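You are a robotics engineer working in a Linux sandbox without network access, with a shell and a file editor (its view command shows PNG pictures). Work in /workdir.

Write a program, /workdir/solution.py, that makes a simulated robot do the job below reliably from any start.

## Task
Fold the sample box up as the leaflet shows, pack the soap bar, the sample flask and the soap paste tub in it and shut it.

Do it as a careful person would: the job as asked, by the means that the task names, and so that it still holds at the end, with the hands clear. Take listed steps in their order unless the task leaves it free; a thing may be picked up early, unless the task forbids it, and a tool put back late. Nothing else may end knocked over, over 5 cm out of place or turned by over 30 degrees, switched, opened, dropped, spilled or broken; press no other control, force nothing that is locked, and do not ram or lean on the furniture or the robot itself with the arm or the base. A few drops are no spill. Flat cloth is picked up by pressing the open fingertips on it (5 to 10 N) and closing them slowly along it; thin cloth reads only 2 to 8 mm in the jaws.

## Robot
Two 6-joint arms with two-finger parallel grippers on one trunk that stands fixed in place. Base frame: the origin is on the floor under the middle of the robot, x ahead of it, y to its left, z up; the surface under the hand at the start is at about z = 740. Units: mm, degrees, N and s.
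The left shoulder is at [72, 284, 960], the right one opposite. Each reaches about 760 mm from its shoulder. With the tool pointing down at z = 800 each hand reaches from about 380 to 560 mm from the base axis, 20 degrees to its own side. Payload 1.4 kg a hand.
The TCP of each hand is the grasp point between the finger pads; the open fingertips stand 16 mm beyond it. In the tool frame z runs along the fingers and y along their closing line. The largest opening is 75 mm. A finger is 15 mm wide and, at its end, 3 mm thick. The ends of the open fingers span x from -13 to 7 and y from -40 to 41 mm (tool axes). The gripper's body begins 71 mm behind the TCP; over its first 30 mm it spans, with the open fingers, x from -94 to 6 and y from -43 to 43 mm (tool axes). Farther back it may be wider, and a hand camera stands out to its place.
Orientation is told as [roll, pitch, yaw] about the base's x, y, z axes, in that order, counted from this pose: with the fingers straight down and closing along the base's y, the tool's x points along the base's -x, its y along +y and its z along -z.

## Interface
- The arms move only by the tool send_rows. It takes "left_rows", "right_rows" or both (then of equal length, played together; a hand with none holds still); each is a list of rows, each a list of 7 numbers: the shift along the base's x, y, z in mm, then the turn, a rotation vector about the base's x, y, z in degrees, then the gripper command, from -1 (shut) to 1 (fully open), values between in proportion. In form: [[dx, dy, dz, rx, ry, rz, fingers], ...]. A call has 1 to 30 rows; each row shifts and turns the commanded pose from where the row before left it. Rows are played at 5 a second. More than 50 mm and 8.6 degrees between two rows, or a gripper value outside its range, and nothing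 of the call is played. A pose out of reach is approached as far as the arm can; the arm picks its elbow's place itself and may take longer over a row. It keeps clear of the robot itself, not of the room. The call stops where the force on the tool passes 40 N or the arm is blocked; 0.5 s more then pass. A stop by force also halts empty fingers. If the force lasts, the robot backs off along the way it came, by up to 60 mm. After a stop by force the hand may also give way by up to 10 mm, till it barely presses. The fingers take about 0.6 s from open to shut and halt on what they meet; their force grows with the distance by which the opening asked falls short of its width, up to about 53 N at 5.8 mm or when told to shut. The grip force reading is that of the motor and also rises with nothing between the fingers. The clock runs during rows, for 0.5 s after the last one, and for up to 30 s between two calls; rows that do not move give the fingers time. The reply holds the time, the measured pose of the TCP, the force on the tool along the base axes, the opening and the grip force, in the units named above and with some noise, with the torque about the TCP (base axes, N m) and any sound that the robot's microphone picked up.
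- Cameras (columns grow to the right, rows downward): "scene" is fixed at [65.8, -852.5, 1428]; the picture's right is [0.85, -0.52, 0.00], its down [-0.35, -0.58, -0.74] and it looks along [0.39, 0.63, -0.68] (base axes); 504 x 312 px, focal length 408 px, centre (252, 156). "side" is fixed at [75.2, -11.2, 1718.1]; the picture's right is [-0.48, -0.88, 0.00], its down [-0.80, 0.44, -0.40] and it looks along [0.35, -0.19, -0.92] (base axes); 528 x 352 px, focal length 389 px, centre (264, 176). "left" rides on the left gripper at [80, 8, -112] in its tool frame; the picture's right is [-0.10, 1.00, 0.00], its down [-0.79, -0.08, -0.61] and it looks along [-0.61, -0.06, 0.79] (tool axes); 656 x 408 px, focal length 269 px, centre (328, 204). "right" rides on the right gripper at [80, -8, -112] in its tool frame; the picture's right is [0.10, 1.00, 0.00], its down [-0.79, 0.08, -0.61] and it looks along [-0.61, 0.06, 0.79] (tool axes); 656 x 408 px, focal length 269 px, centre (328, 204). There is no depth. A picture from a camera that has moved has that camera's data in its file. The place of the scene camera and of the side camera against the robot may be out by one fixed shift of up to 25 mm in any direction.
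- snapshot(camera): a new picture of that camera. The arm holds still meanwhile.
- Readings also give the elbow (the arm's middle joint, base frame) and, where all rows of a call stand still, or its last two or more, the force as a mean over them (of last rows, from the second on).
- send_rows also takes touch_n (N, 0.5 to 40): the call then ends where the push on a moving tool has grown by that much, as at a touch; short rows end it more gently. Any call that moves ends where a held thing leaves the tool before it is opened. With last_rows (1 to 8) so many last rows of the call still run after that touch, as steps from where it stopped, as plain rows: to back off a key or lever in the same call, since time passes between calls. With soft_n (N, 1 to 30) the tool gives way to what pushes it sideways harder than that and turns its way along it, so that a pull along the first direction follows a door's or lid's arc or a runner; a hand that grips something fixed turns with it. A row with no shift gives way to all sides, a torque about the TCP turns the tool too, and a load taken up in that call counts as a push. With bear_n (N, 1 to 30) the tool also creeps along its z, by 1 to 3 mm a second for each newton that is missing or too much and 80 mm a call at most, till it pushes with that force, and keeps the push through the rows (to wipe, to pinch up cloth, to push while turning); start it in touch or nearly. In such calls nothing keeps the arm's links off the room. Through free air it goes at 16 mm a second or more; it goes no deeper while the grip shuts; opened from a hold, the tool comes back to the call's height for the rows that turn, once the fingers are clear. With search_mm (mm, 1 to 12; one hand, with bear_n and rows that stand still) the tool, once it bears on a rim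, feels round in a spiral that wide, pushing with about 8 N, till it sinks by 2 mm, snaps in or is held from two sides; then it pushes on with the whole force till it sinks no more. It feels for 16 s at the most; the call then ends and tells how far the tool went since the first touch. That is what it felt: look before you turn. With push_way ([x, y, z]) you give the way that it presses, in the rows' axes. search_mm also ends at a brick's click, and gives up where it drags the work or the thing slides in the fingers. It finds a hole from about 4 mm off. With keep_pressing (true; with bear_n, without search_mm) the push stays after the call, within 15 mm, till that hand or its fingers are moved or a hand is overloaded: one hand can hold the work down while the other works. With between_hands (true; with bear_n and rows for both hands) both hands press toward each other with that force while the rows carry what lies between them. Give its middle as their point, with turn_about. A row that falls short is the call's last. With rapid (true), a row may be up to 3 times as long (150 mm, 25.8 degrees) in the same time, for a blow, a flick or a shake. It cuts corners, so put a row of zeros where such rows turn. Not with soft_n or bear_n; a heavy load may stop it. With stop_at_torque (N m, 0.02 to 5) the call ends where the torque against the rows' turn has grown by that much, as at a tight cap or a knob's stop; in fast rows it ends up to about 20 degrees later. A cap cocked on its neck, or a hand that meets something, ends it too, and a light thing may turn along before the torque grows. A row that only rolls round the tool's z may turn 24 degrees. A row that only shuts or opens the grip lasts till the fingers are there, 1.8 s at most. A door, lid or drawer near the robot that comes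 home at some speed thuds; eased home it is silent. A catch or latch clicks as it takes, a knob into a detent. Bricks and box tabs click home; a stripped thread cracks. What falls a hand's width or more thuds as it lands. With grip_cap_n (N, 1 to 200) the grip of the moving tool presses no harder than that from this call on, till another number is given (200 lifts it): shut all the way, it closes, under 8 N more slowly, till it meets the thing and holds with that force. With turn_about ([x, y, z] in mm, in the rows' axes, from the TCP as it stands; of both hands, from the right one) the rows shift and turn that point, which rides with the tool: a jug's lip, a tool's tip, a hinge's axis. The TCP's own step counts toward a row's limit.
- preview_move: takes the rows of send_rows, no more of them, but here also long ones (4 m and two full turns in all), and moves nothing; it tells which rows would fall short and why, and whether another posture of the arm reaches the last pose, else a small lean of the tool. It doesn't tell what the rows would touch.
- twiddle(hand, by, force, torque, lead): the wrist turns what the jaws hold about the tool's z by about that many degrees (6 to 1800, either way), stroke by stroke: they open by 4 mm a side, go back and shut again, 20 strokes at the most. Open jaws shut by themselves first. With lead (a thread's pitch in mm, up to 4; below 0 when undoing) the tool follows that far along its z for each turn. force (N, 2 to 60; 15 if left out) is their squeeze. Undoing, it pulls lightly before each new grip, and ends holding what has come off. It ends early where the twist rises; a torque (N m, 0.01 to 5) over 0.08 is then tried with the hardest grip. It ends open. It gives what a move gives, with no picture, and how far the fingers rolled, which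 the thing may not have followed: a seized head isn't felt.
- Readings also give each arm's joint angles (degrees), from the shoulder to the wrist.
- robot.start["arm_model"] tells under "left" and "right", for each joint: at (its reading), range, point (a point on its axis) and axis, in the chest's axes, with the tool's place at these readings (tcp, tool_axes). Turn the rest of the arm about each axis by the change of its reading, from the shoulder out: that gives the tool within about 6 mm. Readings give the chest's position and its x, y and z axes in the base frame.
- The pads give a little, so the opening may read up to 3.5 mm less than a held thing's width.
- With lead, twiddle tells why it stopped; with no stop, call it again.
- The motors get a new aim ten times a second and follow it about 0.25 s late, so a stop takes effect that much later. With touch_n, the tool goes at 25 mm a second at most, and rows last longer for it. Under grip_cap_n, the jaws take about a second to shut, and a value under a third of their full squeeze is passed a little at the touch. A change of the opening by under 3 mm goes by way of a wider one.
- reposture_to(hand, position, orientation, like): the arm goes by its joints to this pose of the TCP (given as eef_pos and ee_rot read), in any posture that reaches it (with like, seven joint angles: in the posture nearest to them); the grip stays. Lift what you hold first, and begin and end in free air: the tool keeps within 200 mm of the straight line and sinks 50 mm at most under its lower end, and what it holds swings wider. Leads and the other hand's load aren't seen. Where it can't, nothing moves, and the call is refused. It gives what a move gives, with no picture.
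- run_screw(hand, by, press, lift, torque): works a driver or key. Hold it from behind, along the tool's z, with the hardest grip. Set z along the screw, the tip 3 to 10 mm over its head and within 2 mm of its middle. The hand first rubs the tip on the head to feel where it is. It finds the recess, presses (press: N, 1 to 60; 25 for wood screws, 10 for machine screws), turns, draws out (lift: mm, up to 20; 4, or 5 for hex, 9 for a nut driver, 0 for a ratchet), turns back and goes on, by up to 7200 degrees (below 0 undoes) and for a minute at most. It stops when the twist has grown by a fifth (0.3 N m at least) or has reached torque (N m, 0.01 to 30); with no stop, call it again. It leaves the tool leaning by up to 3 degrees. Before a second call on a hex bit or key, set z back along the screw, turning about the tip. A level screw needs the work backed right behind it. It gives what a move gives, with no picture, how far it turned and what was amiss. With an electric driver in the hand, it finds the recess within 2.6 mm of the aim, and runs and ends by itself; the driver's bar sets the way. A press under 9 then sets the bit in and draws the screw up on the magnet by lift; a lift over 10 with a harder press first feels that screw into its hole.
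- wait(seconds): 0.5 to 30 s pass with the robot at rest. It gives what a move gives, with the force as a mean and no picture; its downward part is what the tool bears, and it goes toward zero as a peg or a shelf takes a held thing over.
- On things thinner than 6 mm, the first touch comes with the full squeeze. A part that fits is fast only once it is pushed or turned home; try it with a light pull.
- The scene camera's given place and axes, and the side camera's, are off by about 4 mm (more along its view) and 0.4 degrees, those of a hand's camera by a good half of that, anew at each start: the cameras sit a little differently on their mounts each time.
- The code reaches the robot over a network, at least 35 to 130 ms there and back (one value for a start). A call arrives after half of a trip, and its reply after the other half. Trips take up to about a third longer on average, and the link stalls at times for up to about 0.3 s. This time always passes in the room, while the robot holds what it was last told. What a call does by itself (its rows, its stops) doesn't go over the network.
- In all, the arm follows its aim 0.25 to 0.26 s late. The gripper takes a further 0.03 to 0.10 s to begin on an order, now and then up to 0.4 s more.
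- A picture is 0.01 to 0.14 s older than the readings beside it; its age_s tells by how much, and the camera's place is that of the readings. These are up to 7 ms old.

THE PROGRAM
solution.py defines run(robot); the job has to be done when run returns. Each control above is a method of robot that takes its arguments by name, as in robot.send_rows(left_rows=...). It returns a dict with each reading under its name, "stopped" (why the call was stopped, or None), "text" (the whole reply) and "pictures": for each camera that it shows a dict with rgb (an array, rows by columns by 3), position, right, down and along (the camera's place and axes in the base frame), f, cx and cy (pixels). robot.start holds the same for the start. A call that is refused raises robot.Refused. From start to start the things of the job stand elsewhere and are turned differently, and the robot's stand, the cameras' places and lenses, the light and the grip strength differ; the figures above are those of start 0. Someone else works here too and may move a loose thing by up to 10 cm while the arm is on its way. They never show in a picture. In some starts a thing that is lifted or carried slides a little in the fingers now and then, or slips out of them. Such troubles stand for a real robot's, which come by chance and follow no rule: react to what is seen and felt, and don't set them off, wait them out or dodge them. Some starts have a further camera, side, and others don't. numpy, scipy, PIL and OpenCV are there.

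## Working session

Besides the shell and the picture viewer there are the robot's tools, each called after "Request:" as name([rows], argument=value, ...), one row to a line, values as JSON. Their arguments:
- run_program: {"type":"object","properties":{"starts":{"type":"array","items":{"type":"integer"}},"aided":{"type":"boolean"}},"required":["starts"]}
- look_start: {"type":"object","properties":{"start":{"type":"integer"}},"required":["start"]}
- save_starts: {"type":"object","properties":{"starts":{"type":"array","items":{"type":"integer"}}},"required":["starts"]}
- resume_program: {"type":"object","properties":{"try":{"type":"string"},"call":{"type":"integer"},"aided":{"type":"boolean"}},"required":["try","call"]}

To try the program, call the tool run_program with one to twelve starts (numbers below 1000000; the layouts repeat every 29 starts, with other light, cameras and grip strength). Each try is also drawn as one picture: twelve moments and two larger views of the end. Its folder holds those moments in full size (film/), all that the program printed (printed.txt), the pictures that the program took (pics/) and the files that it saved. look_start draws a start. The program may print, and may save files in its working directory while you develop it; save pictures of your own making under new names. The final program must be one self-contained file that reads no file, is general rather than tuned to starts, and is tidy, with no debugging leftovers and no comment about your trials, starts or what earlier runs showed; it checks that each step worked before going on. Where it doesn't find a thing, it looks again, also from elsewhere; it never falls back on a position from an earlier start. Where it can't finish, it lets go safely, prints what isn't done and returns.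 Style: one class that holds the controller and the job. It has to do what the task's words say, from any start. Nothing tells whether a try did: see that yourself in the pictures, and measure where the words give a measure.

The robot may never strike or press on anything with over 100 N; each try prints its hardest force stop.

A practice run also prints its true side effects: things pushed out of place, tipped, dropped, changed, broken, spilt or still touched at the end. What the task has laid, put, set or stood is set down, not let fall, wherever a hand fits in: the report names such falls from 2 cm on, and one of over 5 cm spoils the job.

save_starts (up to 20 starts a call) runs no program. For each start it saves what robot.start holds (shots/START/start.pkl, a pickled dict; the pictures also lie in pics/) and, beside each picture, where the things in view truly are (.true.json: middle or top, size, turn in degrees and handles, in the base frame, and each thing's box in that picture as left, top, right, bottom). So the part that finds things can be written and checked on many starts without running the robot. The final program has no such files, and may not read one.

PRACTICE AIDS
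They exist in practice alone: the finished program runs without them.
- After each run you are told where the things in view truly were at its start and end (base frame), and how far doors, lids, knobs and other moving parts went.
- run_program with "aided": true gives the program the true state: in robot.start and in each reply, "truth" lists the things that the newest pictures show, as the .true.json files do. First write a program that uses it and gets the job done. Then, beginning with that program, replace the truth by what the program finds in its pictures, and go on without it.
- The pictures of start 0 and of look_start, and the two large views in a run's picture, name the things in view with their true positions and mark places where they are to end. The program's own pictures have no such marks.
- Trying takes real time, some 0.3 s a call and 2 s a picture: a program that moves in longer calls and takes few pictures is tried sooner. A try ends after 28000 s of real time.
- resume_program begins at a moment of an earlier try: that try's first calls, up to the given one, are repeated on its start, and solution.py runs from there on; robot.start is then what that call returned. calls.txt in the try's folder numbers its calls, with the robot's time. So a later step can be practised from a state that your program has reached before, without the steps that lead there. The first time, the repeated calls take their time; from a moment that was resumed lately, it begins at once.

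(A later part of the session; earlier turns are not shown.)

```bash
cd /workdir && cat src/00_head.py src/10_motion.py
```

```text
"""Folds the sample box, packs the three soap samples in it and shuts it."""
from types import SimpleNamespace

import cv2
import numpy as np
from scipy.optimize import least_squares
from scipy.spatial import cKDTree
from scipy.spatial.transform import Rotation

HANDS = ("left", "right")
SIGN = {"left": 1, "right": -1}
OTHER = {"left": "right", "right": "left"}
EX, EY, EZ = np.eye(3)
DOWN = np.diag([-1.0, 1.0, -1.0, 1.0])
TABLE = 740.0
CARD = 2.8
TIP = 16.0
STIFFNESS = np.array([80.0, 80, 80, 10, 10, 10])
JOINT_RANGE = np.array([[-148, 173], [-88, 118], [2, 175], [-88, 88], [2, 178], [-118, 118]], float)
LINKS = ((20, 0, 0), (0, 0, 264), (245, 0, 60), (74, 0, 0), (0, 0, 0), (166.3 + TIP, 0, -44))
CHEST = (np.eye(4), (-40, -440, 800), (160, 440, 860))
FINGER_BALLS = ((-6, 12, -66, 13), (-45, 12, -68, 12), (-84, 12, -78, 12), (-2, 6, -38, 8), (-24, 5, -38, 7))
HAND_BALLS = np.array([(x, y, -89, 14) for x in (-11, -47, -83) for y in (-32, 0, 32)]
                      + [(-44, 0, z, 30) for z in (-120, -150, -182)] + [(30, 0, -137, 12), (84, 0, -134, 22)], float)
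ARM_BALLS = {1: np.array([(0, 0, z, 42) for z in (140, 200, 264)], float),
             2: np.array([(x, 0, 60, 36) for x in (60, 110, 155, 200, 245)], float),
             3: np.array([(74, 0, 72, 40), (35, 0, 25, 32)], float)}

# Half of the flat blank's outline, from the middle of its floor; the lid lies toward +y.
OUTLINE = np.array([
    (0, -183.2), (32.5, -183.2), (34.5, -186.2), (66.5, -186.2), (68.5, -183.2), (87, -183.2), (87, -138),
    (np.nan, np.nan), (93, -137), (129, -137), (138.5, -115), (138.5, -78.2), (140.5, -78.2), (140.5, 78.2),
    (138.5, 78.2), (138.5, 109), (128.7, 133.5), (93, 133.5), (np.nan, np.nan), (93.9, 137.9), (101.5, 142.7),
    (109, 150.7), (115, 159.3), (120.5, 169.5), (126, 183), (126, 261.4), (87, 276), (np.nan, np.nan),
    (80.4, 283.4), (71, 323.5), (0, 323.5)])
# Silhouette of one open finger as its hand's camera sees it, from the TCP in tool axes.
FINGER = np.array([
    (6, 61.4, -59.2), (6, 61.5, -51.7), (6, 52.1, -28.9), (6, 44.7, -11.2), (6, 40.1, 15), (6, 37.5, 15.6),
    (-5.2, 37.5, 16), (-19.1, 37.5, 0.2), (-35.7, 37.5, -25.2)])


def unit(v):
    v = np.asarray(v, float)
    return v / np.maximum(np.linalg.norm(v, axis=-1, keepdims=True), 1e-9)


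def turn(axis, degrees):
    """Pose, or poses, turned about a unit axis through the origin."""
    x, y, z = axis
    cross = np.array([[0, -z, y, 0], [z, 0, -x, 0], [-y, x, 0, 0], [0, 0, 0, 0]])
    angle = np.radians(np.asarray(degrees, float))[..., None, None]
    return np.eye(4) + np.sin(angle) * cross + (1 - np.cos(angle)) * (cross @ cross)


def frame(rotation=np.eye(3), origin=(0, 0, 0)):
    pose = np.eye(4)
    pose[:3, :3], pose[:3, 3] = rotation[:3, :3], origin
    return pose


def shift(x, y, z):
    return frame(origin=(x, y, z))


def inverse(pose):
    return np.linalg.inv(pose)


def carry(pose, points):
    """A point or a row of points, taken along by a pose or by each of many poses."""
    points = np.asarray(points, float)
    origin = pose[..., :3, 3] if points.ndim == 1 else pose[..., None, :3, 3]
    return points @ np.swapaxes(pose[..., :3, :3], -1, -2) + origin


def gap(start, end):
    """Shift and rotation vector (degrees) that lead from one pose to another."""
    spin = Rotation.from_matrix(end[:3, :3] @ start[:3, :3].T).as_rotvec(degrees=True)
    return np.r_[end[:3, 3] - start[:3, 3], spin]


def nudge(pose, step):
    """The pose after a shift and a turn about its own origin."""
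    angle = np.linalg.norm(step[3:])
    return frame(turn(unit(step[3:]), angle) @ pose, pose[:3, 3] + step[:3])


def on_table(x, y, yaw):
    pose = turn(EZ, yaw)
    pose[..., 0, 3], pose[..., 1, 3], pose[..., 2, 3] = x, y, TABLE
    return pose


def joint_axes(hand):
    return -SIGN[hand] * EZ, EY, EY, EY, SIGN[hand] * EZ, -SIGN[hand] * EX


def links(hand, q):
    """Poses of an arm's six links, each from its joint, and last that of the fingertips."""
    pose, poses = shift(60, 300 * SIGN[hand], 960), []
    for axis, angle, link in zip(joint_axes(hand), np.moveaxis(q - (0, 0, 90, 0, 90, 0), -1, 0), LINKS):
        poses.append(pose @ turn(axis, angle))
        pose = poses[-1] @ shift(*link)
    return poses + [pose @ turn(EY, 90)]


def forward(hand, q):
    return links(hand, q)[-1]


def joints_for(hand, pose):
    """Joint angles for fingertip poses; out of reach, the elbow comes out under its range."""
    side = SIGN[hand]
    x, y, z = np.moveaxis(carry(pose, (-44, 0, -166.3 - TIP)) - (60, 300 * side, 960), -1, 0)
    yaw = np.arctan2(y, x)
    local = turn(EZ, -np.degrees(yaw)) @ pose
    pitch = (np.arctan2(-local[..., 2, 2], local[..., 0, 2]) + np.pi / 2) % (2 * np.pi) - np.pi / 2
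    swing = np.arcsin(np.clip(local[..., 1, 2], -1, 1))
    out, up = np.hypot(x, y) - 20 - 74 * np.cos(pitch), z + 74 * np.sin(pitch)
    upper, fore = 264.0, np.hypot(245, 60)
    cosine = (out ** 2 + up ** 2 - upper ** 2 - fore ** 2) / (2 * upper * fore)
    bend = np.arccos(np.clip(cosine, -1, 1)) - np.arccosh(np.maximum(cosine, 1))
    shoulder = np.arctan2(out, up) - np.arctan2(fore * np.sin(bend), upper + fore * np.cos(bend))
    elbow = bend + np.arctan2(60, 245)
    rest = turn(EZ, -np.degrees(swing)) @ turn(EY, -np.degrees(pitch)) @ local
    return np.degrees(np.stack([-side * yaw, shoulder, elbow, pitch - shoulder - elbow + np.pi / 2,
                                np.pi / 2 + side * swing, -side * np.arctan2(rest[..., 2, 1], rest[..., 1, 1])], -1))


def leeway(q):
    """Degrees left to the nearest joint limit or to the stretched elbow."""
    return np.minimum(np.minimum(q - JOINT_RANGE[:, 0], JOINT_RANGE[:, 1] - q).min(-1), (q[..., 2] - 24) / 2)


def joint_torque(hand, poses, point, force):
    """Torque in N m on each joint from a force at a point."""
    axes = [pose[:3, :3] @ axis for pose, axis in zip(poses, joint_axes(hand))]
    return np.cross(axes, point - np.array(poses[:6])[:, :3, 3]) @ force / 1000


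def weight_torque(hand, q):
    """Rough torque of the arm's own weight on each joint."""
    poses = links(hand, q)
    points = np.array(poses)[:, :3, 3]
    centres = (points[1] + points[2]) / 2, (points[2] + points[3]) / 2, points[4], points[4] + 70 * poses[6][:3, 2]
    return sum(joint_torque(hand, poses, centre, -weight * EZ) * (np.arange(6) <= link)
               for link, centre, weight in zip((1, 2, 3, 4), centres, (13.7, 9.8, 7.8, 6.9)))


def hand_balls(tip, width):
    """Balls (centre, radius) that cover a gripper and its camera, but for the ends of the fingers."""
    fingers = [(x, side * (width / 2 + y), z, r) for side in (1, -1) for x, y, z, r in FINGER_BALLS]
    balls = np.r_[fingers, HAND_BALLS]
    return carry(tip, balls[:, :3]), balls[:, 3]


def arm_balls(hand, q, width):
    poses = links(hand, q)
    parts = [hand_balls(poses[6], width)] + [(carry(poses[link], balls[:, :3]), balls[:, 3]) for link, balls in ARM_BALLS.items()]
    return np.concatenate([centres for centres, _ in parts], -2), np.concatenate([radii for _, radii in parts])


def block_distance(points, block):
    """Distance of points from a block, given as its pose with its lowest and highest corner."""
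    pose, low, high = block
    local = (points - pose[:3, 3]) @ pose[:3, :3]
    beyond = np.maximum(low - local, local - high)
    return np.linalg.norm(np.maximum(beyond, 0), axis=-1) + np.minimum(beyond.max(-1), 0)


def project(view, camera, points):
    """Pixels of points as a camera at the given pose sees them."""
    local = (points - camera[:3, 3]) @ camera[:3, :3]
    return local[..., :2] / np.maximum(local[..., 2:], 1) * view["f"] + (view["cx"] - 0.5, view["cy"] - 0.5)


def unproject(view, camera, pixels, height):
    """Points at a height that the pixels show."""
    flat = (np.asarray(pixels, float) - (view["cx"] - 0.5, view["cy"] - 0.5)) / view["f"]
    rays = flat @ camera[:3, :2].T + camera[:3, 2]
    return camera[:3, 3] + rays * (height - camera[2, 3]) / np.minimum(rays[..., 2:], -1e-3)


def sample(image, pixels, outside=np.nan):
    grid = np.asarray(pixels, np.float32).reshape(-1, pixels.shape[-2], 2)
    values = cv2.remap(image, grid, None, cv2.INTER_LINEAR, borderValue=(outside,) * 3)
    return values.reshape(pixels.shape[:-1] + image.shape[2:])


def outline_points(spacing):
    """Points along the flat blank's upper edge, with their outward normals."""
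    points, normals = [], []
    for a, b in zip(OUTLINE, OUTLINE[1:]):
        length = np.linalg.norm(b - a)
        if length > 6:
            way, count = (b - a) / length, max(1, int(length / spacing))
            for along in (np.arange(count) + 0.5) / count * (length - 2) + 1:
                points.append((*(a + along * way), CARD))
                normals.append((way[1], -way[0], 0))
    mirror = np.array([-1, 1, 1])
    return np.r_[points, points * mirror], np.r_[normals, normals * mirror]


class BoxPacker:
    """The controller of both arms and the job that they do."""

    def __init__(self, robot):
        self.robot = robot
        self.reading = robot.start
        self.box = None
        self.sightings = []
        self.arms = {}
        for hand in HANDS:
            side = SIGN[hand]
            right = unit((-0.0975 * side, 0.9952, 0))
            down = unit(np.cross((-0.6091, -0.0597 * side, 0.7908), right))
            q = self.read_joints(hand)
            self.arms[hand] = SimpleNamespace(
                sent=self.read_pose(hand), aim=q, width=self.reading[hand + "_width"], way=np.zeros(6),
                trim=np.zeros(6), push=np.zeros(4), friction=np.array([0.35, 1.3, 0.85, 0.8, 0.8, 0.8]), last=q, play=np.zeros(6),
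                error=np.zeros(22), stand=np.eye(4),
                mount=frame(np.c_[right, down, np.cross(right, down)], (79.6, 7.8 * side, -112.1 - TIP)))

    # ---- the arms

    def read_pose(self, hand):
        rotation = Rotation.from_euler("xyz", self.reading[hand + "_ee_rot"], degrees=True).as_matrix()
        return frame(rotation, self.reading[hand + "_eef_pos"]) @ DOWN

    def read_joints(self, hand):
        return joints_for(hand, self.read_pose(hand) @ shift(0, 0, TIP))

    @staticmethod
    def error_terms(hand, q, play):
        """How an arm's zero errors, give under weight and play enter its true joint angles."""
        load = weight_torque(hand, q) - (0, 9, 5, 0, 0, 0)
        return np.c_[np.eye(6), np.diag(load)[:, 1:5], -np.diag(play)]

    def true_joints(self, hand):
        arm, q = self.arms[hand], self.read_joints(hand)
        return q + self.error_terms(hand, q, arm.play) @ arm.error[:16]

    def tip(self, hand):
        """Where the fingertips truly are."""
        return self.pose_at(hand, self.true_joints(hand))

    def aim(self, hand):
        """Where the fingertips were last sent."""
        return self.pose_at(hand, self.arms[hand].aim)

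    def pose_at(self, hand, q):
        return self.arms[hand].stand @ forward(hand, q)

    def joints(self, hand, pose):
        return joints_for(hand, inverse(self.arms[hand].stand) @ pose)

    def row(self, hand, q, width, push):
        """The row that brings the true joints to q, leading each joint by its friction."""
        arm = self.arms[hand]
        arm.way = np.clip(arm.way + (q - arm.aim) / 0.2, -1, 1)
        arm.aim, arm.width, arm.push = q, width, push
        poses = links(hand, q)
        torque = joint_torque(hand, poses, carry(poses[6], push[3] * EY), push[:3])
        lead = np.degrees(torque / STIFFNESS) + arm.friction * arm.way + arm.trim
        motor = q - self.error_terms(hand, q - arm.error[:6], arm.way) @ arm.error[:16] + lead
        motor = np.clip(motor, JOINT_RANGE[:, 0] + (1, 1, 18, 1, 1, 1), JOINT_RANGE[:, 1] - 1)
        pose = forward(hand, motor) @ shift(0, 0, -TIP)
        step = gap(arm.sent, pose)
        step /= max(1, np.linalg.norm(step[:3]) / 49.5, np.linalg.norm(step[3:]) / 8.5)
        arm.sent = nudge(arm.sent, step)
        return [*map(float, step), float(np.clip(width / 37.5 - 1, -1, 1))]

    def play(self, tracks, **options):
        """Plays lists of (joints, opening), one entry a row, for one hand or both together."""
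        count = max(map(len, tracks.values()))
        for first in range(0, count, 30):
            rows = {hand + "_rows": [self.row(hand, *track[min(i, len(track) - 1)])
                                     for i in range(first, min(first + 30, count))]
                    for hand, track in tracks.items()}
            self.note(self.robot.send_rows(**rows, **options))
            for hand in tracks:
                if self.reading["stopped"] or hand + " hand out of reach" in self.reading["text"]:
                    self.catch_up(hand)
            if self.reading["stopped"]:
                return False
        return True

    def catch_up(self, hand):
        """Takes the place where an arm was halted as its command."""
        arm = self.arms[hand]
        arm.sent, arm.aim, arm.way = self.read_pose(hand), self.true_joints(hand), np.zeros(6)

    def note(self, reading):
        self.reading = reading
        for hand, arm in self.arms.items():
            q = self.read_joints(hand)
            moved = np.abs(q - arm.last) > 0.15
            arm.play = np.clip(arm.play + moved * (q - arm.last) / 0.2, -1, 1)
            arm.last = np.where(moved, q, arm.last)

    def track(self, hand, poses, width=None, speed=60, push=(0, 0, 0), at=0):
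        """Rows along straight lines through fingertip poses, at a speed in mm a second.

        The push (N, at a place along the closing line) builds up evenly on the way.
        """
        arm = self.arms[hand]
        width, push = arm.width if width is None else width, np.r_[push, at]
        poses = [self.aim(hand), *poses]
        steps = [gap(a, b) for a, b in zip(poses, poses[1:])]
        times = np.cumsum([0] + [max(np.linalg.norm(s[:3]) * 5 / speed, np.linalg.norm(s[3:]) / min(6, speed / 8), 1e-3)
                                 for s in steps])
        count = np.ceil(max(times[-1], np.linalg.norm((push - arm.push)[:3]) / 4))
        rows = []
        for part in np.arange(1, count + 1) / count:
            i = min(np.searchsorted(times, part * times[-1]) - 1, len(steps) - 1)
            pose = nudge(poses[i], steps[i] * (part * times[-1] - times[i]) / (times[i + 1] - times[i]))
            rows.append((self.joints(hand, pose), width, arm.push + part * (push - arm.push)))
        return rows

    def move(self, hand, *poses, width=None, speed=60, push=(0, 0, 0), at=0, **options):
        return self.play({hand: self.track(hand, poses or [self.aim(hand)], width, speed, push, at)}, **options)

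    def swing(self, goals, width=None):
        """Takes one hand or both to fingertip poses by turning all joints evenly."""
        tracks = {}
        for hand, pose in goals.items():
            arm, q = self.arms[hand], self.joints(hand, pose)
            fine = [forward(hand, part) for part in np.linspace(arm.aim, q, 6)]
            steps = np.array([gap(a, b) for a, b in zip(fine, fine[1:])])
            count = 5 * max(np.linalg.norm(steps[:, :3], axis=1).max() / 36, np.linalg.norm(steps[:, 3:], axis=1).max() / 7.5)
            tracks[hand] = [(part, arm.width if width is None else width, np.zeros(4))
                            for part in [*np.linspace(arm.aim, q, int(count) + 2)[1:], q]]
        self.play(tracks)

    def grip(self, hand, width, **options):
        self.play({hand: [(self.arms[hand].aim, width, self.arms[hand].push)]}, **options)

    def settle(self, hand, within=1.0, tries=3):
        """Trims the command, in free air, till the fingertips rest on their aim."""
        arm = self.arms[hand]
        for _ in range(tries):
            if np.linalg.norm(gap(self.tip(hand), self.aim(hand))[:3]) < within:
                break
            miss = arm.aim - self.true_joints(hand)
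            back = miss * arm.way < -0.1
            arm.trim = np.clip(arm.trim + np.where(back, 0.3, 0.8) * miss, -3, 3)
            arm.way = np.where(np.abs(miss) > 0.1, np.sign(miss), arm.way)
            self.play({hand: [(arm.aim, arm.width, arm.push)] * 2})
```

```bash
cd /workdir && cat src/20_calib.py dev/devtail.py dev/build.py dev/l dev/v.py dev/z.py dev/e9.py dev/e10.py
```

```text
    # ---- the cameras

    def look(self, camera):
        """A new picture, with the camera's pose as well as it is known."""
        view = dict(self.robot.snapshot(camera=camera)["pictures"][camera])
        view["image"] = view["rgb"].astype(np.float32)
        if camera in HANDS:
            view["pose"] = self.tip(camera) @ self.arms[camera].mount
        else:
            view["pose"] = frame(np.c_[view["right"], view["down"], view["along"]], view["position"])
        return view

    def find_mount(self, hand, views):
        """Finds how a camera sits on its hand from the silhouettes of the open fingers."""
        shade = np.log(np.max([view["rgb"].max(2) for view in views], 0).astype(np.float32) + 5)
        ends = [(a * (1, side, 1), b * (1, side, 1), side) for side in (1, -1) for a, b in zip(FINGER, FINGER[1:])]
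        points = np.array([a + (b - a) * t - TIP * EZ for a, b, _ in ends for t in np.linspace(0.2, 0.8, 6)])
        ways = np.repeat([unit(b - a) * side for a, b, side in ends], 6, 0)
        mount = self.arms[hand].mount

        def pixels(step, where=points):
            return project(views[0], nudge(mount, step), where)

        normals = unit(pixels(np.zeros(6), points + ways) - pixels(np.zeros(6)))[:, ::-1] * (-1, 1)
        trials = np.c_[np.mgrid[-8:9, -7:8, -8:9].reshape(3, -1).T, np.zeros((17 * 15 * 17, 3))]
        spots = project(views[0], mount, points - trials[:, None, :3])
        contrast = sample(shade, spots + 2 * normals, 0) - sample(shade, spots - 2 * normals, 0)
        step = trials[np.clip(contrast, -0.4, 0.4).sum(1).argmax()]
        across = np.arange(-3, 3.1, 0.5)
        for _ in range(3):
            values = np.exp(sample(shade, pixels(step)[:, None] + across[:, None] * normals[:, None], 0))
            rise = np.clip(np.diff(values), 1e-3, None) ** 2
            found = pixels(step) + normals * (rise @ (across[1:] - 0.25) / rise.sum(1))[:, None]
            trust = np.clip((values[:, -1] / values[:, 0] - 1.2) * 2, 0, 1)
            step = least_squares(lambda s: np.r_[trust * ((pixels(s) - found) * normals).sum(1), s / (3, 3, 3, .1, .1, .1)],
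                                 step, loss="soft_l1", f_scale=0.5).x
        self.arms[hand].mount = nudge(mount, step)

    @staticmethod
    def card_edges(view):
        """Pixels where pale card borders on the green mat, with normals toward the mat."""
        image = cv2.GaussianBlur(view["image"], (0, 0), 0.7)
        red = image[..., 0]
        slope = np.dstack([cv2.Sobel(red, -1, 1, 0), cv2.Sobel(red, -1, 0, 1)]) / 8
        steep = np.linalg.norm(slope, axis=2)
        rows, columns = np.nonzero(steep > 4)
        pixels, normals = np.c_[columns, rows][:32000].astype(float), -unit(slope[rows, columns])[:32000]
        before, here, after = sample(steep, pixels + np.array([-1, 0, 1])[:, None, None] * normals)
        inner, outer = sample(image, pixels + np.array([-3.5, 4.5])[:, None, None] * normals)
        keep = ((here >= before) & (here > after) & (inner[:, 0] > 1.35 * outer[:, 0]) & (inner.max(1) < 1.3 * inner.min(1))
                & (outer[:, 1] * inner[:, 0] > 1.17 * outer[:, 0] * inner[:, 1])
                & (outer[:, 1] * inner[:, 2] > 1.05 * outer[:, 2] * inner[:, 1]))
        peak = 0.5 * (before - after)[keep] / (before - 2 * here + after)[keep]
        return pixels[keep] + peak[:, None] * normals[keep], normals[keep]

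    def fit_blank(self, view, guess, reach):
        """A camera's pose against the flat blank, searched within a reach (mm) of the guess.

        Gives the pose, its information matrix and the length of the outline that was seen.
        """
        pixels, normals = self.card_edges(view)
        if len(pixels) < 60:
            return guess, np.zeros((6, 6)), 0
        pixels, normals = pixels[::len(pixels) // 900 + 1], normals[::len(pixels) // 900 + 1]
        points, outward = outline_points(1.5)
        tree = cKDTree(np.c_[points[:, :2], 25 * outward[:, :2]])

        def laid(camera):
            spots = unproject(view, camera, pixels, CARD)[:, :2]
            along = unproject(view, camera, pixels + normals[:, ::-1] * (1, -1), CARD)[:, :2] - spots
            return spots, unit(along)[:, ::-1] * (1, -1)

        def refine(camera, gates):
            for gate in gates:
                spots, ways = laid(camera)
                nearest = tree.query(np.c_[spots, 25 * ways])[1]
                close = ((np.linalg.norm(spots - points[nearest, :2], axis=1) < gate)
                         & ((ways * outward[nearest, :2]).sum(1) > 0.9))
                if close.sum() < 30:
                    return camera, np.zeros((6, 6)), 0
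                edge, out = points[nearest[close]], outward[nearest[close]]
                edge[:, 2] -= 0.8 * CARD * (((camera[:3, 3] - edge) * out).sum(1) > 0)
                across = unit(project(view, camera, edge + np.cross(EZ, out)) - project(view, camera, edge))[:, ::-1] * (1, -1)

                def misfit(step):
                    moved = nudge(camera, step)
                    return np.r_[((project(view, moved, edge) - pixels[close]) * across).sum(1),
                                 gap(guess, moved) * gate / (60, 60, 60, 15, 15, 15)]

                result = least_squares(misfit, np.zeros(6), loss="cauchy", f_scale=gate / 3, max_nfev=8)
                camera = nudge(camera, result.x)
            seen = 6 * len(np.unique(nearest[close][np.abs(result.fun[:-6]) < 1] // 4))
            return camera, result.jac[:-6].T @ result.jac[:-6] * 300 / close.sum(), seen

        spots, ways = (part[::4] for part in laid(guess))
        centre = np.r_[np.median(spots, 0), 0]
        offsets = np.mgrid[-reach:reach + 1:6, -reach:reach + 1:6].reshape(2, -1).T
        starts = []
        for yaw in np.arange(-(reach // 18), reach // 18 + 1) * 3:
            spin = shift(*centre) @ turn(EZ, yaw) @ shift(*-centre)
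            trial = spots @ spin[:2, :2].T + spin[:2, 3] + offsets[:, None]
            facing = np.broadcast_to(25 * ways @ spin[:2, :2].T, trial.shape)
            cost = np.minimum(tree.query(np.dstack([trial, facing]), distance_upper_bound=16)[0], 16).mean(1)
            starts.append((cost.min(), shift(*offsets[cost.argmin()], 0) @ spin @ guess))
        starts = [guess] + [pose for _, pose in sorted(starts, key=lambda start: start[0])[:3]]
        return max((refine(pose, (22, 14, 9, 5, 3, 2)) for pose in starts), key=lambda fit: fit[2])

    def sight_blank(self, hand, view, reach):
        """Adds a hand camera's sight of the flat blank to the calibration."""
        arm, q = self.arms[hand], self.read_joints(hand)
        camera, information, seen = self.fit_blank(view, inverse(self.box) @ self.tip(hand) @ arm.mount, reach)
        if seen < 250:
            return False
        spread = np.linalg.inv(information + 1e-6 * np.eye(6)) + np.diag([0.7, 0.7, 0.7, 0.15, 0.15, 0.15]) ** 2
        self.sightings.append(SimpleNamespace(
            hand=hand, q=q, terms=self.error_terms(hand, q, arm.play), camera=camera, place=self.place,
            read=forward(hand, q)[:3, 3],
            weight=np.linalg.cholesky(np.linalg.inv(spread)).T))
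        self.calibrate()
        return True

    def calibrate(self):
        """Fits both arms' errors (joints, then stand) and the blank's places to all sightings."""
        usual = np.r_[np.zeros(6), 0.1, 0.1, 0.5, 0.5, 0.2, 0.13, 0.04, 0.04, 0.12, 0.08, np.zeros(6)]
        scatter = np.r_[0.6, 1.5, 1.5, 3, 2, 2, 0.1, 0.15, 0.3, 0.3, np.full(6, 0.05), 15, 15, 10, 0.5, 0.7, 0.5]
        middle = np.array([350.0, 0, 800])

        def stand(error):
            return nudge(shift(*middle), error[16:]) @ shift(*-middle)

        def misfit(x):
            errors, places = dict(zip(HANDS, x[:44].reshape(2, 22))), x[44:].reshape(-1, 3)
            parts = [(errors[hand] - usual) / scatter for hand in HANDS]
            for s in self.sightings:
                tip = stand(errors[s.hand]) @ forward(s.hand, s.q + s.terms @ errors[s.hand][:16])
                camera = inverse(on_table(*places[s.place])) @ tip @ self.arms[s.hand].mount
                parts += [s.weight @ gap(s.camera, camera), (tip[:3, 3] - s.read) / 15]
            return np.concatenate([*parts, (x[44:] - np.ravel(self.places)) / 100])

        start = np.concatenate([self.arms[hand].error for hand in HANDS] + list(self.places))
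        self.fit = least_squares(misfit, start, loss="soft_l1", f_scale=2, max_nfev=10, x_scale="jac")
        x = self.fit.x
        for hand, error in zip(HANDS, x[:44].reshape(2, 22)):
            arm, before = self.arms[hand], self.true_joints(hand)
            arm.error, arm.stand = error, stand(error)
            arm.aim = arm.aim + self.true_joints(hand) - before
        self.places = list(x[44:].reshape(-1, 3))
        self.box = on_table(*self.places[self.place])


import pickle, time, os
np.set_printoptions(precision=1, suppress=True, linewidth=200)
SH={'inner wall':'iw','wall top':'wt','front wall':'fw','back wall':'bw','lid':'lid','lid flap':'flap','left side':'Ls','right side':'Rs','left front ear':'Lfe','right front ear':'Rfe','left back ear':'Lbe','right back ear':'Rbe','left lid wing':'Lw','right lid wing':'Rw'}
class Link:
    def __init__(s, robot, owner): s.r=robot; s.o=owner; s.start=robot.start; s.Refused=robot.Refused
    def __getattr__(s, name):
        def call(**k):
            s.o.calls+=1
            r=getattr(s.r,name)(**k)
            if 'truth' in r:
                s.o.seen=r['truth']
                for t in r['truth']: s.o.T[t['name'].replace('sample box ','')]=t
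            return r
        return call
class Dev(BoxPacker):
    def __init__(s, robot, state=None):
        s.calls=0; s.T={}; s.seen=robot.start.get('truth',[])
        for t in s.seen: s.T[t['name'].replace('sample box ','')]=t
        if state: s.__dict__.update(pickle.loads(state)); s.robot=Link(robot,s)
        else: super().__init__(Link(robot,s))
        s.log=open('log.txt','w')
    def p(s,*a): print(*a,file=s.log,flush=True)
    def mark(s,name):
        pickle.dump({k:v for k,v in s.__dict__.items() if k not in('robot','log','fit')},open(f'state_{name}.pkl','wb'))
        s.p('MARK',name,'call',s.calls)
    def truth(s):
        o=[]
        for t in s.seen:
            n=t['name'].replace('sample box ','')
            if n in SH and abs(t['now'])>0.5: o.append('%s=%g'%(SH[n],t['now']))
            if t['name']=='sample box': o.append('box(%d %d %d y%d t%d)'%(*t['centre'],t['yaw'],t['tilt']))
        return ' '.join(sorted(o))
    def true_place(s):
        b=s.T['sample box'];return np.array([*b['centre'][:2],b['yaw']])
    def play(s,tracks,**k):
        for h,t in tracks.items():
            m=min(leeway(q) for q,*_ in t)
            if m<2: s.p('!! leeway',h,round(m),min((q for q,*_ in t),key=leeway))
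            assert m>-5
        try: return super().play(tracks,**k)
        finally:
            r=s.reading;B=inverse(s.box) if s.box is not None else np.eye(4)
            extra=[l for l in r['text'].split('\n') if not l.startswith(('left_','right_','chest','clock','left joints','right joints')) and 'mean' not in l]
            s.p(s.calls,r['clock'],*['%s aim%s e%s F%s w%.0f'%(h[0].upper(),(B@s.aim(h))[:3,3].round().astype(int),gap(B@s.aim(h),B@s.tip(h))[:3],(B[:3,:3]@r[h+'_ft_force']).round().astype(int),r[h+'_width']) for h in tracks],r['stopped'] or '',*extra,s.truth())
    def look(s,camera):
        v=super().look(camera)
        pickle.dump(dict({k:x for k,x in v.items() if k!='image'},T=s.T,seen=s.seen,box=s.box,arms=s.arms,reading={k:x for k,x in s.reading.items() if k!='pictures'}),open('v%03d_%s.pkl'%(s.calls,camera),'wb'))
        s.p(s.calls,'look',camera,s.truth())
        return v
    def fit_blank(s,view,guess,reach):
        t=time.process_time();o=super().fit_blank(view,guess,reach);s.p('  fit_blank seen',o[2],gap(guess,o[0]),'%.1fs'%(time.process_time()-t));return o
    def calibrate(s):
        super().calibrate();s.p('  calib',s.places[s.place],'rms %.2f'%s.fit.fun.std(),*[s.arms[h].error[:6] for h in HANDS])
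def tool(p,yaw,pitch=0,roll=0): return frame(turn(EZ,yaw)@turn(EY,pitch)@turn(EX,roll)@DOWN,p)
HOME={'left':tool([290,330,960],0),'right':tool([290,-380,960],0)}
def calib(c):
    c.places=[c.true_place()];c.place=0;c.box=on_table(*c.places[0])
    c.swing(HOME)
    for h in HANDS:
        first=True
        for (u,v,z),dy,pi,ro in (((0,40,170),0,10,0),((0,40,120),50,5,0),((0,40,120),-50,5,0),((30,-60,70),0,-10,20),((20,100,90),0,-10,-20)):
            p=carry(c.box,(u,v,z));az=np.degrees(np.arctan2(p[1]-300*SIGN[h],p[0]-60))
            while leeway(joints_for(h,tool(p,az+dy,pi,ro)))<8 and pi>-40: pi-=5
            c.swing({h:tool(p,az+dy,pi,ro)})
            view=c.look(h)
            if first: c.find_mount(h,[view,c.robot.start['pictures'][h]]);c.p('mount',c.arms[h].mount[:3,3])
            c.sight_blank(h,view,54 if first else 18);first=False
        c.swing({h:HOME[h]})
    c.mark('cal')

def ori(z,x):
    z=unit(z);x=unit(np.array(x,float)-z*(z@x));return np.c_[x,np.cross(z,x),z]
def lean(az,tilt): return turn(EZ,az)[:3,:3]@np.array([np.sin(np.radians(tilt)),0,-np.cos(np.radians(tilt))])
def azv(az): return turn(EZ,az)[:3,0]
def ang(c,n): return c.T[{v:k for k,v in SH.items()}[n]]['now']
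def retruth(c):
    if not hasattr(c,'off'): c.off=c.box@inverse(on_table(*c.true_place()))
    c.box=c.off@on_table(*c.true_place())
import sys,glob,base64,zlib,pickle
src=''.join(open(f).read() for f in sorted(glob.glob('/workdir/src/[0-8]*.py')))
if len(sys.argv)>1:
    src+=open('/workdir/dev/devtail.py').read()
    st=None
    if len(sys.argv)>2:
        d=pickle.load(open(f'/workdir/runs/{sys.argv[2]}/state_{sys.argv[3]}.pkl','rb'));d['reading'].pop('pictures',None)
        print('resume call',d['calls']);st=base64.b64encode(zlib.compress(pickle.dumps(d)))
    src+='\nimport base64,zlib\nSTATE=%s\n'%('zlib.decompress(base64.b64decode(%r))'%st if st else None)
    src+=open(f'/workdir/dev/{sys.argv[1]}.py').read()
else: src+=open('/workdir/src/90_run.py').read()
open('/workdir/solution.py','w').write(src)
compile(src,'solution.py','exec')
#!/bin/bash
d=$(ls -dt /workdir/runs/* | head -1); [ -n "$2" ] && d=$(ls -d /workdir/runs/$2*); echo $d; awk -v m="$1" 'm==""||f{print} $0~"MARK "m" "{f=1}' $d/log.txt
import sys,glob,pickle,cv2,os;sys.path.insert(0,'/workdir/dev')
from mont import mont
a=sys.argv[1:]
d=sorted(glob.glob('/workdir/runs/*'),key=os.path.getmtime)[-1] if not a or a[0]=='-' else glob.glob('/workdir/runs/'+a[0]+'*')[0]
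fs=sorted(glob.glob(d+'/v*.pkl'))
if len(a)>1: fs=[f for f in fs if any((k in os.path.basename(f)) if not '-' in k else int(k.split('-')[0])<=int(os.path.basename(f)[1:].split('_')[0])<=int(k.split('-')[1]) for k in a[1:])]
ims=[];import numpy;cv2.imwrite('/workdir/tmp/m.png',numpy.zeros((8,8),"uint8"))
for f in fs:
    im=pickle.load(open(f,'rb'))['rgb'][:,:,::-1].copy()
    if 'left' in f[-12:] or 'right' in f[-12:]: im=cv2.resize(im[::-1,::-1],(528,328),interpolation=cv2.INTER_AREA)
    cv2.putText(im,os.path.basename(f)[1:-4],(4,16),0,.55,(0,255,255),1);ims.append(im)
cv2.imwrite('/workdir/tmp/m.png',mont(ims,3 if len(ims)!=4 and len(ims)>2 else 2))
# zoomed crops: z.py run x0 y0 x1 y1 scale ids...   (coords in 180deg-rotated full-size picture)
import sys,glob,pickle,cv2,os;sys.path.insert(0,'/workdir/dev')
from mont import mont
a=sys.argv[1:]
d=sorted(glob.glob('/workdir/runs/*'),key=os.path.getmtime)[-1] if a[0]=='-' else glob.glob('/workdir/runs/'+a[0]+'*')[0]
x0,y0,x1,y1=map(int,a[1:5]);s=float(a[5]);ims=[]
for k in a[6:]:
  for f in glob.glob(d+'/v%03d_*.pkl'%int(k)):
    im=pickle.load(open(f,'rb'))['rgb'][:,:,::-1]
    if 'left' in f[-12:] or 'right' in f[-12:]: im=im[::-1,::-1]
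    im=cv2.resize(im[y0:y1,x0:x1],None,fx=s,fy=s,interpolation=cv2.INTER_CUBIC)
    cv2.putText(im,os.path.basename(f)[1:-4],(4,16),0,.55,(0,255,255),1);ims.append(im)
cv2.imwrite('/workdir/tmp/m.png',mont(ims,min(len(ims),max(1,1500//ims[0].shape[1]))))
def run(robot):
    c=Dev(robot,STATE)
    h='left'
    def Q(u,z,tilt,w,f,V=0):
        "f=-1: point is on the pad of the outer finger, +1: inner finger"
        R=ori(lean(0,m*tilt),azv(90));s=np.sign(R[0,1])*m
        return c.box@frame(R,(m*u,V,z))@shift(0,-f*s*w/2,0)
    for m,trials in ((-1,((30,22,20),(30,30,20),(30,18,40))),(1,((25,18,20),(30,26,40)))):
      s=np.sign(ori(lean(0,0),azv(90))[0,1])*m
      for P,cap,sp in trials:
        retruth(c);c.p('---',m,P,cap,sp)
        w=60;U=-86
        c.swing({h:Q(U,40,3,w,1)},w)
        c.move(h,Q(U,9,3,w,1),speed=30);c.settle(h,2.5)
        c.move(h,Q(U,1,3,w,1),speed=20)
        c.move(h,push=(0,0,-P),at=s*20)
        c.grip(h,0,grip_cap_n=cap)
        w=c.reading[h+'_width']
        c.look(h)
        if w>45:
          for t in (-10,-25,-45):
            c.move(h,Q(U,1,t,w,1),push=(0,0,-P),at=s*w/2,speed=sp)
            a=ang(c,'Ls' if m>0 else 'Rs')
            if a<3: break
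        c.look(h)
        c.move(h,width=70,grip_cap_n=200)
        c.move(h,Q(U,40,-20,70,1))
        if a>20: break
    c.mark('a')
def run(robot):
    c=Dev(robot,STATE)
    h='left'
    def waits(*ts):
        for i in ts: c.note(c.robot.wait(seconds=i));c.p('  wait',i,c.truth())
    def Q(u,z,tilt,w=0,f=0,V=0):
        R=turn(EY,-m*tilt)@ori(lean(-90,15),azv(90));s=np.sign(R[0,1])*m
        return c.box@frame(R,(m*u,V,z))@shift(0,-f*s*w/2,0)
    def arc(a,r=30): return Q(-91.5-r*np.cos(np.radians(a)),1+r*np.sin(np.radians(a)),90-a)
    for m,hold in ((-1,0),(1,12)):
        retruth(c);c.p('---',m)
        w=30
        c.swing({h:Q(-150,50,40,w,-1)},w)
        c.move(h,Q(-146,5,40,w,-1),speed=40);c.settle(h,2.5)
        c.move(h,Q(-128,4,40,w,-1),speed=30)
        c.look(h)
        c.move(h,arc(50),width=0,speed=20)
        c.grip(h,0)
        c.look(h)
        for a in (70,90,120,140,150): c.move(h,*[arc(b) for b in (a-10,a)],push=(0,0,-4))
        c.look(h)
        if hold: waits(hold)
        c.move(h,*[arc(b) for b in (140,120,100,85)],push=(0,0,-1))
        c.move(h,width=20)
        c.move(h,arc(88,90))
    c.look('scene')
    c.mark('b')
```

View /workdir/start0/pics/000_scene.png

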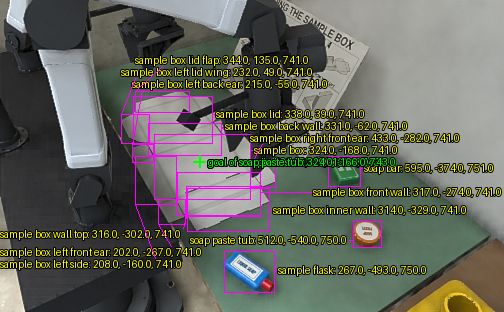

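View /workdir/start0/pics/000_side.png

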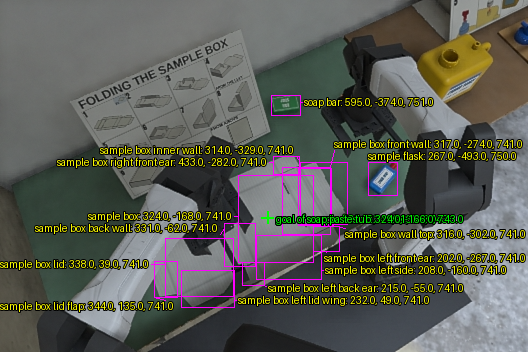

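```bash
cd /workdir && ls tmp pics runs/023_start7 runs/025_start7; cat shots/0/pics/000_scene.true.json | python3 -c "
import json,sys
d=json.load(sys.stdin)
for t in (d if isinstance(d,list) else d.get('things',d)): print(t)"; cat dev/e11.py
```

```text
pics:

runs/023_start7:
calls.txt
film
film.png
log.txt
pics
printed.txt
solution.py
state_b.pkl
v055_left.pkl
v058_left.pkl
v064_left.pkl
v071_left.pkl
v074_left.pkl
v080_left.pkl
v085_scene.pkl

runs/025_start7:
calls.txt
film
film.png
log.txt
printed.txt
probe.pkl
solution.py

tmp:
a4.pkl
cal.pkl
m.png
m0.png
m1.png
m2.png
{'name': 'sample box', 'centre': [324.0, -168.0, 741.0], 'size': [183.0, 163.0, 3.0], 'yaw': -4.0, 'tilt': 0, 'foot_top_z': [740.0, 743.0], 'box': [154, 134, 250, 199]}
{'name': 'soap bar', 'centre': [595.0, -374.0, 751.0], 'size': [78.0, 50.0, 22.0], 'yaw': 70.0, 'tilt': 0, 'foot_top_z': [740.0, 762.0], 'box': [328, 156, 360, 186]}
{'name': 'sample box inside', 'top': [324.0, -166.0, 743.0], 'size': [156.0, 126.0], 'yaw': -4.0}
{'name': 'sample flask', 'centre': [267.0, -493.0, 750.0], 'size': [100.0, 42.0, 21.0], 'yaw': -70.0, 'tilt': 0, 'foot_top_z': [740.0, 761.0], 'box': [224, 251, 274, 292]}
{'name': 'soap paste tub', 'centre': [512.0, -540.0, 750.0], 'size': [55.0, 55.0, 21.0], 'yaw': 143.0, 'tilt': 0, 'foot_top_z': [740.0, 761.0], 'box': [353, 221, 381, 247]}
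{'name': 'sample box inner wall', 'centre': [314.0, -329.0, 741.0], 'handles': [[313.0, -345.0, 741.0]], 'moves': 'turns', 'axis': [-1.0, 0.06, 0.0], 'pivot': [315.0, -305.0, 741.0], 'now': 0.0, 'shut_open': [90.0, 0.0], 'box': [187, 188, 269, 231]}
{'name': 'sample box wall top', 'centre': [316.0, -302.0, 741.0], 'moves': 'turns', 'axis': [-1.0, 0.06, 0.0], 'pivot': [316.0, -298.0, 741.0], 'now': -0.0, 'shut_open': [90.0, 0.0], 'box': [186, 186, 260, 216]}
{'name': 'sample box left back ear', 'centre': [215.0, -55.0, 741.0], 'handles': [[226.0, -34.0, 741.0]], 'moves': 'turns', 'axis': [1.0, -0.06, 0.0], 'pivot': [213.0, -82.0, 741.0], 'now': 0.0, 'shut_open': [90.0, 0.0], 'box': [132, 144, 153, 162]}
{'name': 'sample box front wall', 'centre': [317.0, -274.0, 741.0], 'moves': 'turns', 'axis': [-1.0, 0.06, 0.0], 'pivot': [319.0, -249.0, 741.0], 'now': -0.0, 'shut_open': [90.0, 0.0], 'box': [177, 172, 260, 215]}
{'name': 'sample box back wall', 'centre': [331.0, -62.0, 741.0], 'moves': 'turns', 'axis': [1.0, -0.06, 0.0], 'pivot': [329.0, -86.0, 741.0], 'now': -0.0, 'shut_open': [90.0, 0.0], 'box': [148, 123, 221, 155]}
{'name': 'sample box left lid wing', 'centre': [232.0, 49.0, 741.0], 'handles': [[219.0, 61.0, 741.0]], 'moves': 'turns', 'axis': [0.06, 1.0, 0.0], 'pivot': [251.0, 45.0, 741.0], 'now': 0.0, 'shut_open': [90.0, 0.0], 'box': [121, 114, 149, 143]}
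{'name': 'sample box lid', 'centre': [338.0, 39.0, 741.0], 'moves': 'turns', 'axis': [1.0, -0.06, 0.0], 'pivot': [333.0, -37.0, 741.0], 'now': 0.0, 'shut_open': [90.0, 0.0], 'box': [133, 96, 212, 143]}
{'name': 'sample box right front ear', 'centre': [433.0, -282.0, 741.0], 'handles': [[427.0, -305.0, 741.0]], 'moves': 'turns', 'axis': [-1.0, 0.06, 0.0], 'pivot': [436.0, -253.0, 741.0], 'now': -0.0, 'shut_open': [90.0, 0.0], 'box': [250, 165, 275, 187]}
{'name': 'sample box left front ear', 'centre': [202.0, -267.0, 741.0], 'handles': [[210.0, -291.0, 741.0]], 'moves': 'turns', 'axis': [-1.0, 0.06, 0.0], 'pivot': [203.0, -238.0, 741.0], 'now': -0.0, 'shut_open': [90.0, 0.0], 'box': [158, 199, 185, 224]}
{'name': 'sample box left side', 'centre': [208.0, -160.0, 741.0], 'moves': 'turns', 'axis': [0.06, 1.0, 0.0], 'pivot': [233.0, -162.0, 741.0], 'now': 0.0, 'shut_open': [90.0, 0.0], 'box': [135, 156, 176, 204]}
{'name': 'sample box lid flap', 'centre': [344.0, 135.0, 741.0], 'handles': [[345.0, 148.0, 741.0]], 'moves': 'turns', 'axis': [1.0, -0.06, 0.0], 'pivot': [343.0, 115.0, 741.0], 'now': 0.0, 'shut_open': [90.0, 0.0], 'box': [135, 91, 189, 112]}
def run(robot):
    c=Dev(robot,STATE)
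    h='left';rng=np.random.default_rng(0);out=[]
    c.swing({h:tool((400,100,850),-20)},0)
    cur=c.arms[h].sent
    while len(out)<160:
        y=rng.uniform(-150,250);az=np.degrees(np.arctan2(y-300,200))
        goal=tool((330,y,rng.uniform(745,790)),az,rng.uniform(-45,10),rng.uniform(-60,60))@frame(turn(EZ,rng.uniform(-100,100)))
        if min(leeway(joints_for(h,shift(-d,0,0)@goal)) for d in (0,70,145))<5: continue
        rows=[[*map(float,gap(cur,goal@shift(0,0,-TIP))),-1]]+[[-5,0,0,0,0,0,-1]]*29
        r=c.robot.preview_move(left_rows=rows);out.append((goal,r['text']))
        if len(out)<5: c.p({k:v for k,v in r.items() if k not in('truth','pictures')})
    pickle.dump(out,open('probe.pkl','wb'))
```

```bash
cd /workdir && python3 -c "
import pickle
d=pickle.load(open('dev/true.pkl','rb'))
print(type(d), type(d[0]))
for k in range(29):
    x,y,yaw,T=d[k]
    print(k,x,y,yaw,[ (n,T[n]['centre'],T[n]['size'],T[n]['yaw']) for n in T if 'sample' not in n and 'soap' not in n], [T[n]['centre'][:2] for n in ('soap bar','sample flask','soap paste tub') if n in T])
"; dev/l "" 022 | cut -c1-200
```

```text
<class 'list'> <class 'tuple'>
0 324.2522849862602 -167.67720978212188 -3.7381292060410773 [] [[595.0, -374.0], [267.0, -493.0], [512.0, -540.0]]
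1 328.3453864892602 129.11232862712586 52.15410042301787 [('box folding leaflet', [470.0, 357.0, 873.0], [420.0, 193.0, 265.0], -45.0)] [[562.0, -18.0], [517.0, -173.0], [625.0, 111.0]]
2 228.01794118257948 268.5945183694486 84.68822981925629 [('box folding leaflet', [254.0, 585.0, 873.0], [420.0, 193.0, 265.0], 0.0)] [[538.0, 206.0], [524.0, 420.0], [660.0, 254.0]]
3 432.10189178290005 200.67501555858863 21.45851609723705 [] [[463.0, -67.0], [383.0, -172.0], [563.0, -175.0]]
4 428.70542623970135 -103.40076559636958 -18.542120056348487 [] [[389.0, -431.0], [642.0, -351.0], [586.0, -465.0]]
5 456.8821978613705 -90.12168408225318 2.2140027797118647 [] [[541.0, -378.0], [384.0, -492.0], [654.0, -486.0]]
6 421.002605179422 28.438789602831797 45.8431169903023 [] [[612.0, -209.0], [637.0, -32.0], [725.0, -109.0]]
7 360.0492257180025 24.742244558723627 53.99871795176015 [] [[569.0, -195.0], [681.0, -124.0], [586.0, -77.0]]
8 256.51409368574036 110.23067271025594 47.66129740166371 [('box folding leaflet', [476.0, 354.0, 873.0], [420.0, 193.0, 265.0], -46.0)] [[430.0, -91.0], [559.0, -25.0], [659.0, 131.0]]
9 380.4372371158122 96.59191787552912 25.02858984829718 [] [[559.0, -159.0], [644.0, 64.0], [722.0, -128.0]]
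10 354.03098145426696 188.8318871763457 29.37173632644687 [] [[334.0, -96.0], [525.0, -117.0], [391.0, -220.0]]
11 384.84512420028125 187.37620948397517 28.916933025168102 [] [[667.0, -128.0], [722.0, 85.0], [532.0, -83.0]]
12 281.88831883345694 277.5195918787373 75.97030974431337 [('box folding leaflet', [230.0, 584.0, 873.0], [420.0, 193.0, 265.0], 2.0)] [[559.0, 212.0], [501.0, 527.0], [553.0, 344.0]]
13 370.5897085529861 12.937588433252333 48.279692024831014 [] [[613.0, -54.0], [569.0, -234.0], [706.0, -205.0]]
14 396.7754350508624 96.25365129414975 53.57640222672395 [] [[620.0, -12.0], [715.0, 77.0], [570.0, -130.0]]
15 306.8867167773321 123.74421892546366 41.63536915234965 [('box folding leaflet', [513.0, 393.0, 873.0], [420.0, 193.0, 265.0], -45.0)] [[463.0, -77.0], [592.0, -172.0], [636.0, 44.0]]
16 363.32404298491707 38.55991144043172 52.421311295019855 [] [[631.0, 43.0], [640.0, -194.0], [600.0, -81.0]]
17 364.74428034216606 162.38485141018327 -6.309593170467046 [('refill can', [480.0, -535.0, 823.0], [216.0, 112.0, 167.0], -90.0)] [[348.0, -142.0], [590.0, -177.0], [454.0, -145.0]]
18 424.34101754017 92.96857521060821 33.685588846984714 [] [[553.0, -139.0], [683.0, -185.0], [652.0, -53.0]]
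19 384.2730861074024 180.74904745006566 37.947543414759025 [] [[526.0, -97.0], [717.0, 26.0], [593.0, -3.0]]
20 404.94969647717437 155.13211831681377 71.37186501726424 [] [[593.0, -159.0], [698.0, 40.0], [633.0, -55.0]]
21 404.3948164273484 35.9403843345585 53.6043048227513 [] [[557.0, -149.0], [682.0, -195.0], [607.0, -47.0]]
22 345.6457682779642 141.68659907114846 44.6574383133857 [('box folding leaflet', [467.0, 364.0, 873.0], [420.0, 193.0, 265.0], -47.0)] [[455.0, -138.0], [534.0, -199.0], [542.0, -50.0]]
23 260.3913267085743 276.6864614835122 82.96732576204153 [('box folding leaflet', [230.0, 583.0, 873.0], [420.0, 193.0, 265.0], 1.0)] [[607.0, 234.0], [651.0, 339.0], [580.0, 485.0]]
24 331.77578960326224 55.92528676011979 46.76863948993021 [] [[511.0, -238.0], [425.0, -152.0], [638.0, -5.0]]
25 342.7745704896312 123.19591694541546 61.36257243783552 [('box folding leaflet', [509.0, 385.0, 873.0], [420.0, 193.0, 265.0], -45.0)] [[539.0, -21.0], [592.0, -128.0], [706.0, 205.0]]
26 283.89099033269997 325.5567723880468 95.60677927237968 [('box folding leaflet', [235.0, 591.0, 873.0], [420.0, 193.0, 265.0], 0.0)] [[577.0, 224.0], [563.0, 330.0], [576.0, 433.0]]
27 314.3943686051058 292.4356898965169 115.83816539600183 [] [[698.0, 214.0], [589.0, 255.0], [679.0, 355.0]]
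28 433.6669184754005 187.5358147192294 43.57394927317611 [] [[607.0, 35.0], [643.0, -113.0], [447.0, -85.0]]
/workdir/runs/022_start7
--- -1 30 22 20
24 45.5 L aim[116   0  38] e[-4.7 -1.4 -0.1] F[0 6 1] w60  box(360 25 741 y54 t0)
25 47.3 L aim[116   0   7] e[-4.4  0.4 -0.4] F[1 0 2] w60  box(360 25 741 y54 t0)
26 48.3 L aim[116   0   7] e[ 0.6  1.8 -1.2] F[-1  3  0] w60  box(360 25 741 y54 t0)
27 49.5 L aim[116   0  -1] e[ 2.2 -1.4  0.2] F[ 0 -1  3] w60  box(360 25 741 y54 t0)
28 51.7 L aim[116   0  -1] e[ 4.3  0.6 -7.2] F[-4  0 30] w60  box(360 25 741 y54 t0)
29 57.3 L aim[116   0  -1] e[ 4.2  0.5 -7.4] F[-2 -1 30] w49  box(362 27 741 y54 t0)
30 look left box(362 27 741 y54 t0)
31 59.7 L aim[110   0   5] e[ 5.7 -1.5 -5.7] F[ 1 -1 24] w46  Rs=13.4 box(362 27 741 y54 t0)
32 61.5 L aim[108   0  11] e[ 2.9 -3.3 -6.5] F[ 2  2 29] w46  Rs=27.5 box(362 27 741 y54 t0)
33 64.2 L aim[103   0  18] e[ 1.9 -4.7 -7. ] F[ 2  2 31] w46  Rs=47 box(362 27 741 y54 t0)
34 look left Rs=47 box(362 27 741 y54 t0)
35 66.6 L aim[103   0  18] e[12.7 -2.8 10. ] F[ 0 -3  4] w70  Rs=19.3 box(362 27 741 y54 t0)
36 68.2 L aim[119   0  52] e[ 7.   5.2 -4.2] F[ 0 -1 -2] w70  Rs=19.3 box(356 26 742 y54 t0)
--- 1 25 18 20
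37 70.4 L aim[-116    0   38] e[1.4 2.7 2.3] F[3 6 0] w60  Rs=19.3 box(356 26 742 y54 t0)
38 72.2 L aim[-116    0    7] e[-0.2  2.1 -0.4] F[1 0 0] w60  Rs=19.3 box(356 26 742 y54 t0)
39 73.2 L aim[-116    0   -1] e[-0.8  1.1  1.5] F[0 1 3] w60  Rs=19.3 box(356 26 741 y54 t0)
40 75.2 L aim[-116    0   -1] e[-0.5  2.8 -4.2] F[-1 -1 29] w60  Rs=19.3 box(356 26 741 y54 t0)
41 80.8 L aim[-116    0   -1] e[ 0.5  2.9 -4.5] F[ 0 -1 28] w56  Rs=19.3 box(356 26 741 y54 t0)
42 look left Rs=19.3 box(356 26 741 y54 t0)
43 82.8 L aim[-114    0    6] e[-0.   3.7 -4.4] F[-2 -2 21] w56  Ls=15.7 Rs=19.3 box(356 26 741 y54 t0)
44 85.1 L aim[-111    0   13] e[-1.1  4.5 -6.6] F[-4 -1 20] w45  Ls=27.8 Rs=19.3 box(358 28 741 y54 t0)
45 87.3 L aim[-106    0   21] e[-0.8  5.2 -9.4] F[-1  1 26] w45  Ls=48.1 Rs=19.3 box(358 28 741 y54 t0)
46 look left Ls=48.3 Rs=19.3 box(358 28 741 y54 t0)
47 89.4 L aim[-106    0   21] e[-8.2  3.7  4.9] F[-2  5  4] w70  Ls=19.2 Rs=19.3 box(358 28 741 y54 t0)
48 91.0 L aim[-119    0   52] e[-1.  -0.7 -2.6] F[ 1  0 -1] w70  Ls=19.2 Rs=19.3 box(359 30 742 y54 t0)
MARK a call 48
```

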